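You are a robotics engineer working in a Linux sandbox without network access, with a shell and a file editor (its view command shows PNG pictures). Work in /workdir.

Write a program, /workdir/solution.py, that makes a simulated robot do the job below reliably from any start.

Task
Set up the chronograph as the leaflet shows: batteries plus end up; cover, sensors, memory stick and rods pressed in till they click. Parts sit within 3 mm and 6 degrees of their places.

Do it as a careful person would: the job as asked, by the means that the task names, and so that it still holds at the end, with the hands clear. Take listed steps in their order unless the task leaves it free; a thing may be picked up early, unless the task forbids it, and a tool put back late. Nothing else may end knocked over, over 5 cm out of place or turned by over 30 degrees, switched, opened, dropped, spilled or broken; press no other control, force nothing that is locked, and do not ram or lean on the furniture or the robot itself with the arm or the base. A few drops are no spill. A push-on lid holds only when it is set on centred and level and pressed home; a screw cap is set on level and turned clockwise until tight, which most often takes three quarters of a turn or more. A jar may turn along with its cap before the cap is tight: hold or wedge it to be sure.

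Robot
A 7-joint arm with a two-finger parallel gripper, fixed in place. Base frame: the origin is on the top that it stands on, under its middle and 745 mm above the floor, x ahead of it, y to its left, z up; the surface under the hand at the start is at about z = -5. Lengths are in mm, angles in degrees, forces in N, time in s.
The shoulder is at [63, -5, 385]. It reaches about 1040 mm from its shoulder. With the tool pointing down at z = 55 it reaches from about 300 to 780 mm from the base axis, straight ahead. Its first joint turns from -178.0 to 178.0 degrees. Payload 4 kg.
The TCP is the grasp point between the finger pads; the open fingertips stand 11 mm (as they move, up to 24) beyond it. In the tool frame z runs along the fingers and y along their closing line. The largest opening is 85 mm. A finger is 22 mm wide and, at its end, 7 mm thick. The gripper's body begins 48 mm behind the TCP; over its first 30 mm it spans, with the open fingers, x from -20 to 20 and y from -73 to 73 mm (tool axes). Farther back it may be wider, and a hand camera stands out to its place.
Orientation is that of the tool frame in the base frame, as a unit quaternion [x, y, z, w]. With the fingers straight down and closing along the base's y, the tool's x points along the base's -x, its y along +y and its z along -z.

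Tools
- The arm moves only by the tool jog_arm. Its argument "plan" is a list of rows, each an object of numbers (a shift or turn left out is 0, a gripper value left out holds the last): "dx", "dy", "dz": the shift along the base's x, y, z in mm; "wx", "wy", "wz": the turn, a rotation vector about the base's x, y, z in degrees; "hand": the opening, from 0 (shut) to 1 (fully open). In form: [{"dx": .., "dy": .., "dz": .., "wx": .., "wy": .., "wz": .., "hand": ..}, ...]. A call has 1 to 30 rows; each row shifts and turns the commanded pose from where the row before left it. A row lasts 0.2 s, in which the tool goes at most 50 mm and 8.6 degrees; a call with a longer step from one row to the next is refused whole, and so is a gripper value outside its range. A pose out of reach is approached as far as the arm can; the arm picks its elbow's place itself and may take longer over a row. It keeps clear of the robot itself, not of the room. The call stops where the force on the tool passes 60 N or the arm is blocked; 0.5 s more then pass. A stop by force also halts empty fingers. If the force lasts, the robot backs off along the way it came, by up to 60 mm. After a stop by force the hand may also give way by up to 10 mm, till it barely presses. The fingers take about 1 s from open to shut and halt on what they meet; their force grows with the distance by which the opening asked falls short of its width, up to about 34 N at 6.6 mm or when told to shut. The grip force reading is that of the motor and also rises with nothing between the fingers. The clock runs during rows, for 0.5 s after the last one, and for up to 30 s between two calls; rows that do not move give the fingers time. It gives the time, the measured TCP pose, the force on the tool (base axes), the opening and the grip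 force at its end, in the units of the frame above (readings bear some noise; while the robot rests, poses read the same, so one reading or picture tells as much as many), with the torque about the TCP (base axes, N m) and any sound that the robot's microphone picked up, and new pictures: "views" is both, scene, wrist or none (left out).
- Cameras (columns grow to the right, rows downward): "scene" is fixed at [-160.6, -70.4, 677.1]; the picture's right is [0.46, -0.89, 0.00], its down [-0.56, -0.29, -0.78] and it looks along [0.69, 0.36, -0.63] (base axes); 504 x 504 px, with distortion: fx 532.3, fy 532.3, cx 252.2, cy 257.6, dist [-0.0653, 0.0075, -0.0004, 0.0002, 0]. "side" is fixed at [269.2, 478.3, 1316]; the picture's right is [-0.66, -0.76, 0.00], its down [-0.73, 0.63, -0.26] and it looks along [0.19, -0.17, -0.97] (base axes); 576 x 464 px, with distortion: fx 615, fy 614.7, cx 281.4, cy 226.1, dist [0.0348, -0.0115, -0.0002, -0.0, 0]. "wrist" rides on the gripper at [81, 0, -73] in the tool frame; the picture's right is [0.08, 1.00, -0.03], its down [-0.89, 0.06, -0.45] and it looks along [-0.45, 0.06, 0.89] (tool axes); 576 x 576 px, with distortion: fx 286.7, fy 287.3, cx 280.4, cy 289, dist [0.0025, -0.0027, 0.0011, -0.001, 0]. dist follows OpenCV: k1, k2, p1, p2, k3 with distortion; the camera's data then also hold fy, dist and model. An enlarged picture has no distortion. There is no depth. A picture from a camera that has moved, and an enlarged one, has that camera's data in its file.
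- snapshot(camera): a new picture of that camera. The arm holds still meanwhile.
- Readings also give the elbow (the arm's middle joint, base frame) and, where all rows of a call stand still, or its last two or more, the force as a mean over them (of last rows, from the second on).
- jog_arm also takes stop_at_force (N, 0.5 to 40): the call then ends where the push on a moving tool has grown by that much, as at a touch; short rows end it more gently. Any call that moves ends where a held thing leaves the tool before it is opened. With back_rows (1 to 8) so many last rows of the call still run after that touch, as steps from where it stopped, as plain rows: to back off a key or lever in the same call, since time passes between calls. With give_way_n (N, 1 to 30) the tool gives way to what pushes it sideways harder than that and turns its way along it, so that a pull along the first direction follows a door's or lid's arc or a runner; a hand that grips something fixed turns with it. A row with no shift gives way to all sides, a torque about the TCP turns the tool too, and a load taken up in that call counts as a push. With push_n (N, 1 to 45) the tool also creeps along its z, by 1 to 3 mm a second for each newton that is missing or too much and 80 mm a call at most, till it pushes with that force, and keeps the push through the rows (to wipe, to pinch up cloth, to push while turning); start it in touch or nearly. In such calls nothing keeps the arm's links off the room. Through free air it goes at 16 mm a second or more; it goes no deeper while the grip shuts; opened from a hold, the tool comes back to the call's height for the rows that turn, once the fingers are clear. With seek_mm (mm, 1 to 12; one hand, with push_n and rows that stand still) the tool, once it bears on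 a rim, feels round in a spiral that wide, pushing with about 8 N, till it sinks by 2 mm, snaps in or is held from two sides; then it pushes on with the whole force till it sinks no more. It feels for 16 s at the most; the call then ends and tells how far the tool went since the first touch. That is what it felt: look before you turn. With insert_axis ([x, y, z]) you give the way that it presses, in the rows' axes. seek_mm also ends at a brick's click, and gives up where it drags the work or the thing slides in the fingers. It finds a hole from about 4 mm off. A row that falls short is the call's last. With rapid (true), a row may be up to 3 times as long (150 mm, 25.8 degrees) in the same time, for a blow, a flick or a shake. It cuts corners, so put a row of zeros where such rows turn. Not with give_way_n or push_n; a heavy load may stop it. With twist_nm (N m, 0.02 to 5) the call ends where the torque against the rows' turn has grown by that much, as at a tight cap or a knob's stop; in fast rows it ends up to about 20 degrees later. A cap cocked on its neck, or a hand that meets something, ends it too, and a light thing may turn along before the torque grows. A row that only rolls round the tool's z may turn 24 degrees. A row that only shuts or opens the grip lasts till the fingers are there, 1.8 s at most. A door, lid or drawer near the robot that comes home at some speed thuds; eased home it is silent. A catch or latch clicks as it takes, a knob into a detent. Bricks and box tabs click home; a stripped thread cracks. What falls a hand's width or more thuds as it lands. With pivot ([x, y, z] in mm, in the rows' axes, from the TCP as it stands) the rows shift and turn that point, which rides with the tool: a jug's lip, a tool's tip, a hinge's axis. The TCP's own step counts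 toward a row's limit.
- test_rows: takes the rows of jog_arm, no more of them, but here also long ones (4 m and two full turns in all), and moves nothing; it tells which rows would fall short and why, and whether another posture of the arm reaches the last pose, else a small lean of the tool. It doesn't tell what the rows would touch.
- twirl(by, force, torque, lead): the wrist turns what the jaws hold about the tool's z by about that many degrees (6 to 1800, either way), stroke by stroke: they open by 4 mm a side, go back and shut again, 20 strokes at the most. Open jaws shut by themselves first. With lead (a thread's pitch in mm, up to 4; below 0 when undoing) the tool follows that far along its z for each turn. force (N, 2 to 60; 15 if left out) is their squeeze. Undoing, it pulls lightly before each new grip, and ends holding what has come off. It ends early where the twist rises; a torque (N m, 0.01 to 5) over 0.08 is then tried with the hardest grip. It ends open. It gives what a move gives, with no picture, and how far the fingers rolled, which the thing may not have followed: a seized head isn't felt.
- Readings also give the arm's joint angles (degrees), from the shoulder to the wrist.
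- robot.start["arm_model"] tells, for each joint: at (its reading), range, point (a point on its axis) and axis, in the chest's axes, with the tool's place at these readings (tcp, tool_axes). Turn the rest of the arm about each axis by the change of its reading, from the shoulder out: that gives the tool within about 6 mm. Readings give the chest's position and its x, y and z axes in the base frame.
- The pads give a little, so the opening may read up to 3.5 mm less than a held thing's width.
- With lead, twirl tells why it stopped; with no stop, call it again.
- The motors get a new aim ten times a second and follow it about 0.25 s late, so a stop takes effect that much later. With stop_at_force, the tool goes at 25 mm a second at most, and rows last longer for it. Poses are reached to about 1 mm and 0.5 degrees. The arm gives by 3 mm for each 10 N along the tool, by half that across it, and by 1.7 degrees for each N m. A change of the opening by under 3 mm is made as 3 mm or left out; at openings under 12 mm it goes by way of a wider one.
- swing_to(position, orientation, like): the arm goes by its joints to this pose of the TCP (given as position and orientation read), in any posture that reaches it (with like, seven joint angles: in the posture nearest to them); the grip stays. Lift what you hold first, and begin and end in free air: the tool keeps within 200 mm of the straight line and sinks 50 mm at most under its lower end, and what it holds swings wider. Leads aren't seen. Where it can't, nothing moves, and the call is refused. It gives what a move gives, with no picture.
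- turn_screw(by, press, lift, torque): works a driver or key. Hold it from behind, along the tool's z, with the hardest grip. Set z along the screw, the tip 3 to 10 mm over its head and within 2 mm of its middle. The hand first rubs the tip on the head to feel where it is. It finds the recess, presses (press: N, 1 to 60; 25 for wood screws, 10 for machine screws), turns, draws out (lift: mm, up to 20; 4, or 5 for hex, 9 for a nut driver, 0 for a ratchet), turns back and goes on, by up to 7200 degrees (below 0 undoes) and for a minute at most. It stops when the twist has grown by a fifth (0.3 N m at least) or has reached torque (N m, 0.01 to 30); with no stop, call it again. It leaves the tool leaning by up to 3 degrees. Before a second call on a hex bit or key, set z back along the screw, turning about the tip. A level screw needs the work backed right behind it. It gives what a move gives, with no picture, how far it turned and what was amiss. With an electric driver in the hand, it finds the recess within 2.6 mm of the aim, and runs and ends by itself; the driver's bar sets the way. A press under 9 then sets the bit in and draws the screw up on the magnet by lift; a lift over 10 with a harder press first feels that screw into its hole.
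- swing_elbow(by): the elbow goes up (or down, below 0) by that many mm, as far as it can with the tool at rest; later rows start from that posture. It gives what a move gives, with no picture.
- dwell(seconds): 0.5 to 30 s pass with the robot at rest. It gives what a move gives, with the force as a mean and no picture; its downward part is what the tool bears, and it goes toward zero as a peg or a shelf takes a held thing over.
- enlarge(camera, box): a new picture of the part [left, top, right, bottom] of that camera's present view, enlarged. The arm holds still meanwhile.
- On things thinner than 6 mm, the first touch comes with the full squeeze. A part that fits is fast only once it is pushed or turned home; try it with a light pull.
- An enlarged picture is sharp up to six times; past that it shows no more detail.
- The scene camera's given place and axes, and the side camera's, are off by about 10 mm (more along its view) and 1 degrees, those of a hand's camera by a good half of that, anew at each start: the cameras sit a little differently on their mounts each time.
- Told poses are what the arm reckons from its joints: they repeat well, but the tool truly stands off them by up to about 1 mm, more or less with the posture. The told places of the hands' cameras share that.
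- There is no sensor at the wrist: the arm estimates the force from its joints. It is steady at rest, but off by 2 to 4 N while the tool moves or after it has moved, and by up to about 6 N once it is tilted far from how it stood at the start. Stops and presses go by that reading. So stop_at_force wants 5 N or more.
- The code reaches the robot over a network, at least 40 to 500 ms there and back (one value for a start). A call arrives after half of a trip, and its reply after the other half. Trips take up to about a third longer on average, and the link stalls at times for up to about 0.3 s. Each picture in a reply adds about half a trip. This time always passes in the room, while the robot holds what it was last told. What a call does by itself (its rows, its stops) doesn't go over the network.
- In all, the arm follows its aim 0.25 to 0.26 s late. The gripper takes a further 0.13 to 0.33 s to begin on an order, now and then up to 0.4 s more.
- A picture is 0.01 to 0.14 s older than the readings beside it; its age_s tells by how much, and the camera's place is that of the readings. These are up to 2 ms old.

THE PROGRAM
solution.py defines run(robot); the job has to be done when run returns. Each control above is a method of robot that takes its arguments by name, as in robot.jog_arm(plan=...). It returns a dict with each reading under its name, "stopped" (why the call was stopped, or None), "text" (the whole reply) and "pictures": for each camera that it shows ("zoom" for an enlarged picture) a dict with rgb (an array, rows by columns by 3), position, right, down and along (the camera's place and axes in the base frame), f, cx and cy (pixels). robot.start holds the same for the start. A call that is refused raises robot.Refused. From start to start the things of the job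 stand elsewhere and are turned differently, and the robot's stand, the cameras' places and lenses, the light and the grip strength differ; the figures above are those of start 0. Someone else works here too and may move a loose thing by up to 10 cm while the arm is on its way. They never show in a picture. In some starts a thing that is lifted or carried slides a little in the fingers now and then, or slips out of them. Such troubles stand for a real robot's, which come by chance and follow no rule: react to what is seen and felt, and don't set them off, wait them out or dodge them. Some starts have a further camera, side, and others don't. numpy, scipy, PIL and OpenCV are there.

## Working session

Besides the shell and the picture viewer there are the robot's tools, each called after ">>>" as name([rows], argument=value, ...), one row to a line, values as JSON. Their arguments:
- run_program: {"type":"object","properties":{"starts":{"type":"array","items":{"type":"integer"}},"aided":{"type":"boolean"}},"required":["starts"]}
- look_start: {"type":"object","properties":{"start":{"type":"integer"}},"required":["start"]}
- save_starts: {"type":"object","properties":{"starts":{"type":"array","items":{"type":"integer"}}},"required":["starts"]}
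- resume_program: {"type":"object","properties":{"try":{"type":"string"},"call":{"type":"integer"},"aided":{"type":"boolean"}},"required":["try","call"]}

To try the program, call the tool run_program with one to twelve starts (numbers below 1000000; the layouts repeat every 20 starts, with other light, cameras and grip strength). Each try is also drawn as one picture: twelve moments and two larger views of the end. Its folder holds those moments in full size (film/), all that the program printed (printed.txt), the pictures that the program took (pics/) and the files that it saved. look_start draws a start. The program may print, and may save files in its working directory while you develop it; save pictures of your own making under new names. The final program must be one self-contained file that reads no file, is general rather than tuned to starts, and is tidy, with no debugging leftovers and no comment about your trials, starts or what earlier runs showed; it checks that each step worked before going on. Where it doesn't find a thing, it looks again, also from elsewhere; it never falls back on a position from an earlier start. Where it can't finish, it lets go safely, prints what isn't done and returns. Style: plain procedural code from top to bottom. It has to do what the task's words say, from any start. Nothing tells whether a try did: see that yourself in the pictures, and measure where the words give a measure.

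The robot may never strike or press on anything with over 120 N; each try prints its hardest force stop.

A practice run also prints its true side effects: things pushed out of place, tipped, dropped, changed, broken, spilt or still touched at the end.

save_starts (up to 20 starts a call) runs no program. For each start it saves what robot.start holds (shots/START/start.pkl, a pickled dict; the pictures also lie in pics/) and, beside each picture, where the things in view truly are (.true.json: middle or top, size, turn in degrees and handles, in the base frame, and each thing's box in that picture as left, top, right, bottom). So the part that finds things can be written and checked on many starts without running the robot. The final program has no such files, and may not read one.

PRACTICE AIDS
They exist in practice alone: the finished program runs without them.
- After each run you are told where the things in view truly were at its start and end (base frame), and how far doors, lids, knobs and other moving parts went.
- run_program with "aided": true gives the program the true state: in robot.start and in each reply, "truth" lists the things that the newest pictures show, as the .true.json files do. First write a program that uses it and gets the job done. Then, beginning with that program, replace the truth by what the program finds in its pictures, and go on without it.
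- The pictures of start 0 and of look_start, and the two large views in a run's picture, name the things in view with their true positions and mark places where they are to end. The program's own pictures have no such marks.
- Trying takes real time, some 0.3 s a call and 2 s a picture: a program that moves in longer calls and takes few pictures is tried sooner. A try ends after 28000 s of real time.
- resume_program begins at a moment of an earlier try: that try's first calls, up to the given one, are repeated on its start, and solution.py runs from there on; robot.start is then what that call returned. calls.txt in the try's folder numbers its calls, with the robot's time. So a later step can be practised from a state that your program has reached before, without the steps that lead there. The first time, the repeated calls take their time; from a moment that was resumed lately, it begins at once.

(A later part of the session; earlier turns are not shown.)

View /tmp/m.jpg

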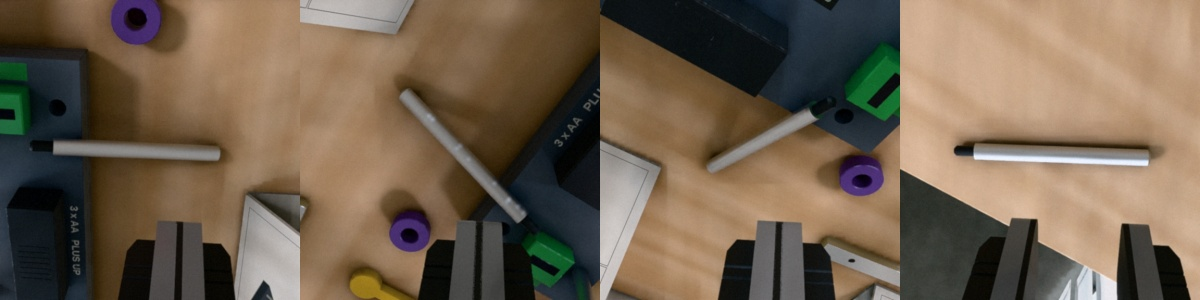

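```bash
cd /workdir && wc -l src/*.py && cat src/a_core.py src/b_arm.py
```

```text
  181 src/a_core.py
  278 src/b_arm.py
  322 src/c_fit.py
  364 src/d_find.py
  165 src/e_work.py
  386 src/f_job.py
 1696 total
"""Sets up the chronograph: batteries, cover, sensors, memory stick, rods, light screens.

Poses are 4x4 matrices in the base frame (mm, degrees). A thing's frame lies at its middle.
The kit's measures are nominal ones; its true scale is measured on the chronograph base.
"""
from itertools import islice

import cv2
import numpy as np
from scipy.optimize import least_squares
from scipy.spatial import ConvexHull
from scipy.spatial.transform import Rotation

# ---------------------------------------------------------------- the kit and the robot

SIZE = {
    "base": (300, 110, 36), "block": (110, 220, 24), "leaflet": (404, 294, 2),
    "battery": (14, 14, 50), "cover": (97, 35, 31), "green sensor": (30, 36, 30),
    "red sensor": (30, 36, 30), "stick": (18, 9, 46), "rod": (12, 12, 146), "screen": (40, 112, 14),
}
# For each part, in the leaflet's order: its seats on the base; the height over the table of its foot when seated,
# of the rim that it enters and of what it passes over; the height of the fingertips on it; whether it clicks.
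STEPS = {
    "battery": {"seats": [(-30, 22), (0, 22), (30, 22)], "foot": 12, "rim": 41, "over": 41, "hold": 34, "clicks": 0},
    "cover": {"seats": [(0, 22)], "foot": 36, "rim": 41, "over": 62, "hold": 10, "clicks": 1},
    "green sensor": {"seats": [(-115, 0)], "foot": 23, "rim": 36, "over": 36, "hold": 17, "clicks": 1},
    "red sensor": {"seats": [(115, 0)], "foot": 23, "rim": 36, "over": 36, "hold": 17, "clicks": 1},
    "stick": {"seats": [(55, -30)], "foot": 24, "rim": 36, "over": 36, "hold": 24, "clicks": 1},
    "rod": {"seats": [(x, y) for x in (-115, 115) for y in (-38, 38)],
            "foot": 12, "rim": 36, "over": 36, "hold": 96, "clicks": 1},
    "screen": {"seats": [(-115, 0), (115, 0)], "foot": 141.5, "rim": 157, "over": 158, "hold": 2, "clicks": 0},
}
# What stands in the parts block: x, y, and how deep.
IN_BLOCK = [("stick", 27.5, -82.5, 12)] + [("rod", -27.5, y, 20) for y in (-82.5, -27.5, 27.5, 82.5)]
ROUND = ("battery", "rod")

SHOULDER = np.array([60.0, 0.0, 384.7])
UPPER_ARM, FOREARM, HAND = 420.8, 314.4, 309.5
JOINT_LOW = np.array([-168, -40, -168, 14, -165, -112, -162])
JOINT_HIGH = np.array([168, 120, 168, 142, 165, 112, 162])
STIFFNESS = 2.6  # of the arm along the tool, N per mm; twice that across it
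POLE, POLE_HEAD = np.array([-45.0, 170.0]), np.array([-12.0, 130.0, 800.0])
STAND = [  # middle and size of the robot's plate, foot and column
    ((15, 43.5, 88), (210, 345, 28)), ((0, 0, 38), (226, 130, 76)), ((0, 0, 38), (130, 226, 76)),
    ((0, 0, 38), (185, 185, 76)), ((60, 0, 270), (96, 96, 340)),
]

job = {}  # what is known right now: the robot, its last readings, the camera, the things


# ---------------------------------------------------------------- poses

def shift(x=0.0, y=0.0, z=0.0):
    """A shift; arrays of lengths give an array of poses."""
    pose = np.tile(np.eye(4), np.shape(x + y + z) + (1, 1))
    pose[..., 0, 3], pose[..., 1, 3], pose[..., 2, 3] = x, y, z
    return pose


def turn(axis, degrees):
    """A turn about x, y or z; an array of angles gives an array of poses."""
    angle = np.radians(degrees)
    i, j = {"x": (1, 2), "y": (2, 0), "z": (0, 1)}[axis]
    pose = np.tile(np.eye(4), np.shape(angle) + (1, 1))
    pose[..., i, i] = pose[..., j, j] = np.cos(angle)
    pose[..., j, i] = np.sin(angle)
    pose[..., i, j] = -np.sin(angle)
    return pose


def nudge(six):
    """The pose made of a shift and a rotation vector."""
    pose = shift(*six[:3])
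    pose[:3, :3] = cv2.Rodrigues(np.radians(np.asarray(six[3:6], float)))[0]
    return pose


def gap(a, b):
    """The shift and the rotation vector, in base axes, that lead from pose a to pose b."""
    rotation = Rotation.from_matrix(b[:3, :3] @ a[:3, :3].T)
    return np.r_[b[:3, 3] - a[:3, 3], rotation.as_rotvec(degrees=True)]


def moved(pose, six):
    """The pose shifted, and turned about its own origin, in base axes."""
    return shift(*pose[:3, 3]) @ nudge(six) @ shift(*-pose[:3, 3]) @ pose


def apply(pose, points):
    return np.asarray(points) @ np.swapaxes(pose[..., :3, :3], -1, -2) + pose[..., None, :3, 3]


def length(vectors):
    return np.linalg.norm(vectors, axis=-1)


def unit(vectors):
    return vectors / np.maximum(length(vectors), 1e-9)[..., None]


def sin(degrees):
    return np.sin(np.radians(degrees))


def cos(degrees):
    return np.cos(np.radians(degrees))


def bearing(vector):
    return np.degrees(np.arctan2(vector[..., 1], vector[..., 0]))


def off_box(points, pose, size):
    """How far points lie outside a box; below 0 inside it."""
    beyond = np.abs((points - pose[:3, 3]) @ pose[:3, :3]) - size / 2
    return length(np.maximum(beyond, 0)) + np.minimum(beyond.max(-1), 0)


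def downward(heading, tilt=0.0):
    """The tool pointing down, its camera toward heading, its fingers swung that way by tilt."""
    return turn("z", heading) @ turn("x", 180) @ turn("y", tilt)


def size_of(kind):
    return np.array(SIZE[kind], float) * job["leaflet scale" if kind == "leaflet" else "scale"]


def corners(kind):
    return grid((-0.5, 0.5), (-0.5, 0.5), (-0.5, 0.5)).T * size_of(kind)


def foot(kind, pose):
    """The height of a thing's lowest point."""
    rise, size = np.abs(pose[2, :3]), size_of(kind)
    return pose[2, 3] - (np.r_[length(rise[:2]), 0, rise[2]] if kind in ROUND else rise) @ size / 2


def new_thing(kind, pose=None, on=None, depth=0.0):
    """Lists a thing. on is what it stands in, depth how deep; it is lost while its place isn't known."""
    thing = {"kind": kind, "pose": shift() if pose is None else pose, "on": on, "depth": depth, "lost": pose is None}
    job["things"].append(thing)
    return thing


def known():
    """The things that rest at known places."""
    return [thing for thing in job["things"] if not (thing["on"] or thing)["lost"] and thing is not job["held"]]


def is_loose(thing):
    """Whether a thing is a part that isn't in its seat yet."""
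    return thing["kind"] in STEPS and thing["on"] is not job["base"]


def riders(thing):
    return [other for other in job["things"] if other["on"] is thing and other is not job["held"]]


def put(thing, pose):
    """Notes a thing's new pose; what stands on it goes along."""
    for rider in riders(thing):
        rider["pose"] = pose @ np.linalg.inv(thing["pose"]) @ rider["pose"]
    thing.update(pose=pose, lost=False)


def claim(kind, pose):
    """Widens the work area, the part of the table that the kit takes up, by a thing."""
    job["ground"] += list(apply(pose, corners(kind) * [1, kind != "leaflet", 1])[:, :2])
    job["area"] = ConvexHull(job["ground"]).equations


def outside(points):
    """How far points lie outside the work area."""
    return np.maximum(0, (points[..., :2] @ job["area"][:, :2].T + job["area"][:, 2]).max(-1))


def grid(*choices):
    """Every combination of the choices, as one array for each."""
    return np.reshape(np.meshgrid(*choices), (len(choices), -1))


# ---------------------------------------------------------------- the arm's postures

def upper_arm(q):
    return shift(*SHOULDER) @ turn("z", q[..., 0]) @ turn("y", q[..., 1]) @ shift(0, -11.8, UPPER_ARM)


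def forearm(q):
    return upper_arm(q) @ turn("z", -q[..., 2]) @ turn("y", q[..., 3]) @ shift(0, 12.8, FOREARM)


def tool_at(q):
    return forearm(q) @ turn("z", -q[..., 4]) @ turn("y", q[..., 5]) @ turn("z", 180 - q[..., 6]) @ shift(z=HAND)


def postures(poses):
    """Joint angles (pose, elbow place, wrist side, joint) that reach the poses; NaN where none do."""
    wrist = (poses[:, :3, 3] - HAND * poses[:, :3, 2] - SHOULDER)[:, None]
    roll = np.radians([0, -15, 15, -30, 30, -45, 45, -65, 65])
    q = np.zeros((len(poses), len(roll), 7))
    a, b = 2 * UPPER_ARM * FOREARM, -23.6 * FOREARM * np.sin(roll)
    c = length(wrist) ** 2 - UPPER_ARM ** 2 - FOREARM ** 2 - 303.1 + 302.1 * np.cos(roll)
    with np.errstate(invalid="ignore"):
        bend = np.arctan2(b, a) + np.arccos(c / np.hypot(a, b))
        ahead = FOREARM * np.sin(bend) * np.cos(roll) - 12.8 * np.sin(roll)
        aside = FOREARM * np.sin(bend) * np.sin(roll) + 12.8 * np.cos(roll) - 11.8
        out = np.sqrt(length(wrist[..., :2]) ** 2 - aside ** 2)
    q[..., 0] = bearing(wrist) - np.degrees(np.arctan2(aside, out))
    q[..., 1] = np.degrees(np.arctan2(out, wrist[..., 2]) - np.arctan2(ahead, UPPER_ARM + FOREARM * np.cos(bend)))
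    q[..., 2], q[..., 3] = -np.degrees(roll), np.degrees(bend)
    m = np.swapaxes(forearm(q)[..., :3, :3], -1, -2) @ (poses @ turn("z", 180))[:, None, :3, :3]
    q[..., 4] = -bearing(m[..., 2])
    q[..., 5] = np.degrees(np.arccos(np.clip(m[..., 2, 2], -1, 1)))
    q[..., 6] = -np.degrees(np.arctan2(m[..., 2, 1], -m[..., 2, 0]))
    flipped = q * [1, 1, 1, 1, 1, -1, 1] + [0, 0, 0, 0, 180, 0, 180]
    return (np.stack([q, flipped], axis=2) + 180) % 360 - 180


def pole_gap(q):
    """How far the arm's links stay off the camera pole."""
    elbow, wrist = upper_arm(q)[..., :3, 3], forearm(q)[..., :3, 3]
    points = np.array([a + share * (elbow - a) for a in (SHOULDER, wrist) for share in (0, 0.25, 0.5, 0.75, 1)])
    return np.minimum(length(points[..., :2] - POLE).min(0) - 90, length(elbow - POLE_HEAD) - 112)


def awkwardness(q):
    """A cost that grows near the joints' ends, the pole and singular postures; infinite beyond them."""
    margin, pole = np.minimum(q - JOINT_LOW, JOINT_HIGH - q), pole_gap(q)
    cost = ((np.maximum(0, 1 - margin / [20, 20, 20, 8, 20, 15, 20]) ** 2).sum(-1)
            + ((q / [400, 400, 70, 1000, 130, 300, 260]) ** 2).sum(-1) + 2 * np.maximum(0, 1 - pole / 30) ** 2
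            + 3 * np.exp(-(q[..., 5] / 18) ** 2) * np.sin(np.radians(q[..., 4])) ** 2)
    return np.where((margin.min(-1) > 0) & (pole > 0), cost, np.inf)


def best_postures(ways):
    """For ways (way, step, 4, 4): the cost of the best posture that follows each, and its joints at step 0."""
    first = last = postures(ways[:, 0])
    cost = awkwardness(first)
    for step in range(1, ways.shape[1]):
        q = postures(ways[:, step])
        q = np.where((length(q - last) < length(q[:, :, ::-1] - last))[..., None], q, q[:, :, ::-1])
        cost = np.maximum(cost, awkwardness(q) + np.nan_to_num(length(q - last) / 70) ** 2)
        last = q
    cost, each = cost.reshape(len(ways), -1), np.arange(len(ways))
    best = cost.argmin(1)
    return cost[each, best], first.reshape(len(ways), -1, 7)[each, best]


# ---------------------------------------------------------------- keeping clear

def fingertip(opening):
    """How far the fingertips stand beyond the TCP."""
    return 11 + 0.935 * (np.sqrt(57.1 ** 2 - (opening / 2 - 4.9) ** 2) - 43)


def hand_balls(opening):
    """Balls (x, y, z, radius) in the tool frame that fill the hand, its camera and the wrist."""
    half, tip = opening / 2, fingertip(opening)
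    side = [(x, half + 4, tip - back, 4.5) for x in (-7, 7) for back in (4, 12)]
    side += [(x, half + out, tip - back, radius) for x in (-6, 6)
             for out, back, radius in ((7, 22, 7.5), (7, 33, 7.5), (18, 48, 13))]
    side += [(0, 28 + 0.72 * half, tip - 66, 19), (0, 48 + 0.15 * half, -68, 16), (0, 22, -72, 22),
             (62, 25, -152, 26), (-43, 8, -92, 12), (-43, 8, -111, 12)]
    middle = [(0, 0, -68, 20), (0, 0, -112, 43), (0, 0, -150, 46), (0, 0, -195, 45), (0, 0, -245, 48),
              (0, 0, -305, 64), (84, 0, -80, 26), (58, 0, -108, 18)]
    return np.vstack([side, np.array(side) * [1, -1, 1, 1], middle])


def part_balls(kind):
    """Balls that fill a part, in its own frame."""
    size = size_of(kind)
    radius = size.min() / 2
    spread = [np.linspace(radius - s / 2, s / 2 - radius, int(np.ceil(s / max(2 * radius, 20)))) for s in size]
    middles = grid(*spread).T
    return np.c_[middles, np.full(len(middles), 1.2 * radius)]


def moving_balls():
    """The balls of the hand as it is, and of what it holds."""
    balls = [hand_balls(job["opening"])]
    if job["held"]:
        load = part_balls(job["held"]["kind"])
        balls.append(np.c_[apply(job["in hand"], load[:, :3]), load[:, 3]])
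    return np.vstack(balls)


def clearance(poses, balls, without=()):
    """For each pose: how far the balls stay off everything, and how far off what is easily upset."""
    points, radii = apply(poses, balls[:, :3]), balls[:, 3]
    firm = points[..., 2] - job["table"]
    walls = np.maximum(135 - outside(points), 550 - length(points[..., :2] - SHOULDER[:2]))
    touchy = np.minimum(walls, length(points[..., :2] - POLE) - 36)
    boxes = [(shift(*middle), np.array(size), 3) for middle, size in STAND]
    for thing in known():
        kind = thing["kind"]
        if kind == "leaflet":
            boxes.append((thing["pose"] @ shift(z=-100), size_of(kind) + [0, 0, 200], 6))
        elif not any(thing is other for other in without):
            boxes.append((thing["pose"], size_of(kind), 0 if kind in ("base", "block") else 1.5))
    for pose, size, pad in boxes:
        distance = off_box(points, pose, size) - pad
        if pad:
            touchy = np.minimum(touchy, distance)
        else:
            firm = np.minimum(firm, distance)
    return (np.minimum(firm, touchy) - radii).min(-1), (touchy - radii).min(-1)


def way_costs(ways, balls, without=(), margin=0.8):
    """The cost of each way (way, step, 4, 4) for the hand, and the joints to begin it with."""
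    cost, joints = best_postures(ways)
    fine = np.flatnonzero(np.isfinite(cost))
    if len(fine):
        steps = ways[fine]
        between = [share * steps[:, 1:] + (1 - share) * steps[:, :-1] for share in (0.25, 0.5, 0.75)]
        room, easy = clearance(np.concatenate([steps] + between, axis=1), balls, without)
        cost[fine] += np.where(room.min(1) > margin, 3 * np.maximum(0, 1 - easy.min(1) / 16) ** 2, np.inf)
    return cost, joints


# ---------------------------------------------------------------- moving

def note(reply):
    """Keeps the readings of a reply."""
    job["tool"] = shift(*reply["position"])
    job["tool"][:3, :3] = Rotation.from_quat(reply["orientation"]).as_matrix()
    job["joints"] = np.array(reply["joint angles"], float)
    job["force"] = np.array(reply["contact_force"], float)
    job["opening"] = float(np.clip(reply["gripper_width"], 0, 85))
    heard = " ".join(row for row in reply["text"].splitlines() if row.startswith("heard"))
    job["clicks"] += heard.count("snap") + heard.count("click") - heard.count("pop")
    return reply


def jog(steps, **options):
    plan = [dict(zip(("dx", "dy", "dz", "wx", "wy", "wz"), map(float, step))) for step in steps]
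    return note(job["robot"].jog_arm(plan=plan, **options))


def glide(pose, step=20.0, rest=1, **options):
    """Goes straight to a pose, step mm a row. Tells whether it got there unstopped."""
    way = gap(job["tool"], pose)
    count = min(30 - rest, int(max(length(way[:3]) / step, length(way[3:]) / 5)) + 1)
    return not jog([way / count] * count + [np.zeros(6)] * rest, **options)["stopped"]


def set_opening(opening):
    """Sets the fingers. A change too small for the gripper is made by way of a wider opening."""
    detour = [opening + 8] if opening > 0 and 0.8 < abs(opening - job["opening"]) < 3.5 else []
    for width in detour + [opening]:
        note(job["robot"].jog_arm(plan=[{"hand": float(np.clip(width / 85, 0, 1))}]))


def drawn_back(q, way):
    """The posture near q, well within reach, with the tool shifted that way."""
    pose = shift(*way) @ tool_at(q)
    wrist = pose[:3, 3] - HAND * pose[:3, 2] - SHOULDER
    farthest = np.sqrt(max((730 - length(way) / 10) ** 2 - wrist[2] ** 2, 1.0))
    pose[:2, 3] += unit(wrist[:2]) * np.clip(length(wrist[:2]), 260 + way[2] / 3, farthest) - wrist[:2]
    options = postures(pose[None]).reshape(-1, 7)
    costs = np.nan_to_num(length(options - q) / 30) + awkwardness(options)
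    return options[costs.argmin()] if np.isfinite(costs.min()) else q


def swings_clear(a, b, balls, ends, wanted):
    """Whether the hand has the wanted room on the swing from posture a to b; near the ends less will do."""
    q = np.linspace(a, b, int(np.abs(b - a).max() / 2) + 8)
    poses = tool_at(q)
    need = np.min([room + wanted / 180 * length(poses[:, :3, 3] - place) for place, room in ends], axis=0)
    return (np.all(clearance(poses, balls)[0] > np.minimum(need, wanted))
            and pole_gap(q).min() > min(0, pole_gap(a) - 1))


def swing(q, pose):
    """Swings to a posture, in pieces that each keep near a straight line."""
    line_of_tool = tool_at(np.linspace(job["joints"], q, 21))[:, :3, 3]
    bulge = line_of_tool - np.linspace(line_of_tool[0], line_of_tool[-1], 21)
    if length(bulge).max() > 130 or line_of_tool[:, 2].min() < line_of_tool[[0, -1], 2].min() - 30:
        half_way = (job["joints"] + q) / 2
        return swing(half_way, tool_at(half_way)) and swing(q, pose)
    note(job["robot"].swing_to(position=pose[:3, 3].tolist(), like=q.tolist(),
                               orientation=Rotation.from_matrix(pose[:3, :3]).as_quat().tolist()))
    return length(gap(job["tool"], pose)) < 4 and not dropped()


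def routes(start, goal):
    """Yields lists of postures by which the hand can swing from start to goal, the shortest first."""
    balls = moving_balls()
    ends = [(end[:3, 3], clearance(end, balls)[0] - 2) for end in (tool_at(start), tool_at(goal))]
    if swings_clear(start, goal, balls, ends, 22):
        yield []
    for wanted in (22, 8, 1):
        exits = []
        for q in (start, goal):
            sideways = ([0, 0], -3 * tool_at(q)[:2, 2], unit(SHOULDER[:2] - tool_at(q)[:2, 3]))
            stops = [drawn_back(q, by * unit(np.r_[side, 1])) for by in (40, 90, 150, 220, 300) for side in sideways]
            exits.append([[]] + [[stop] for stop in stops if swings_clear(q, stop, balls, ends, wanted)])
        for i, j in sorted(np.ndindex(len(exits[0]), len(exits[1])), key=sum):
            if swings_clear(*(exits[0][i] or [start]), *(exits[1][j] or [goal]), balls, ends, wanted):
                yield exits[0][i] + exits[1][j]


def take_route(pose, q):
    """Swings to a posture by a clear route, or by another where that is refused. Tells whether it got there."""
    for passed_over in (0, 4, 20):
        for stops in islice(routes(job["joints"], q), passed_over, passed_over + 1):
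            try:
                return all(swing(stop, tool_at(stop)) for stop in stops) and swing(q, pose)
            except job["robot"].Refused:
                break
        else:
            break
    #D log('!! no route', job['joints'], q)
    return False


def flips(q):
    """Whether a loaded wrist would, on the way to q, bend to its other side while it is twisted; it can't."""
    now = job["joints"]
    return (job["held"] is not None) & (q[..., 5] * now[5] < 0) & (abs(q[..., 4] + now[4]) > 50)


def travel(pose, q):
    """Takes the hand, with what it holds, over everything to a pose. Tells whether it got there."""
    for end in (job["joints"], q) if flips(q) else ():
        untwisted = np.array([bearing(job["base"]["pose"][:3, 3]), -5, 0, 125, 0, 25 * np.sign(end[5]), end[6]])
        if not take_route(tool_at(untwisted), untwisted):
            return False
    return take_route(pose, q)


def go_to_one(poses, extra=0.0):
    """Travels to the handiest of some poses in free air; extra is a further cost of each."""
    cost, joints = way_costs(poses[:, None], moving_balls(), margin=25)
    return first_reached(poses, cost + extra, joints) is not None


def first_reached(poses, cost, joints):
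    """Tries the cheapest poses in turn, and gives the index of the one that the hand got to."""
    cost = cost + np.nan_to_num(np.abs(joints - job["joints"]).max(-1)) / 400 + flips(joints)
    for index in np.argsort(cost)[:6]:
        if np.isfinite(cost[index]) and not dropped() and travel(poses[index], joints[index]):
            return index
    return None


def dropped():
    """Whether the part that should be in the hand has left it."""
    return job["held"] is not None and job["opening"] < size_of(job["held"]["kind"]).min() - 3


def viewing(point, heading, tilt, distance):
    """Tool poses from which the camera looks at a point: straight, or past what the hand holds."""
    poses = downward(heading, tilt)
    eye = poses @ job["mount"] @ turn("x", 25 if job["held"] else 0)
    poses[..., :3, 3] = point - eye[..., :3, 3] - np.asarray(distance)[..., None] * eye[..., :3, 2]
    return poses
```

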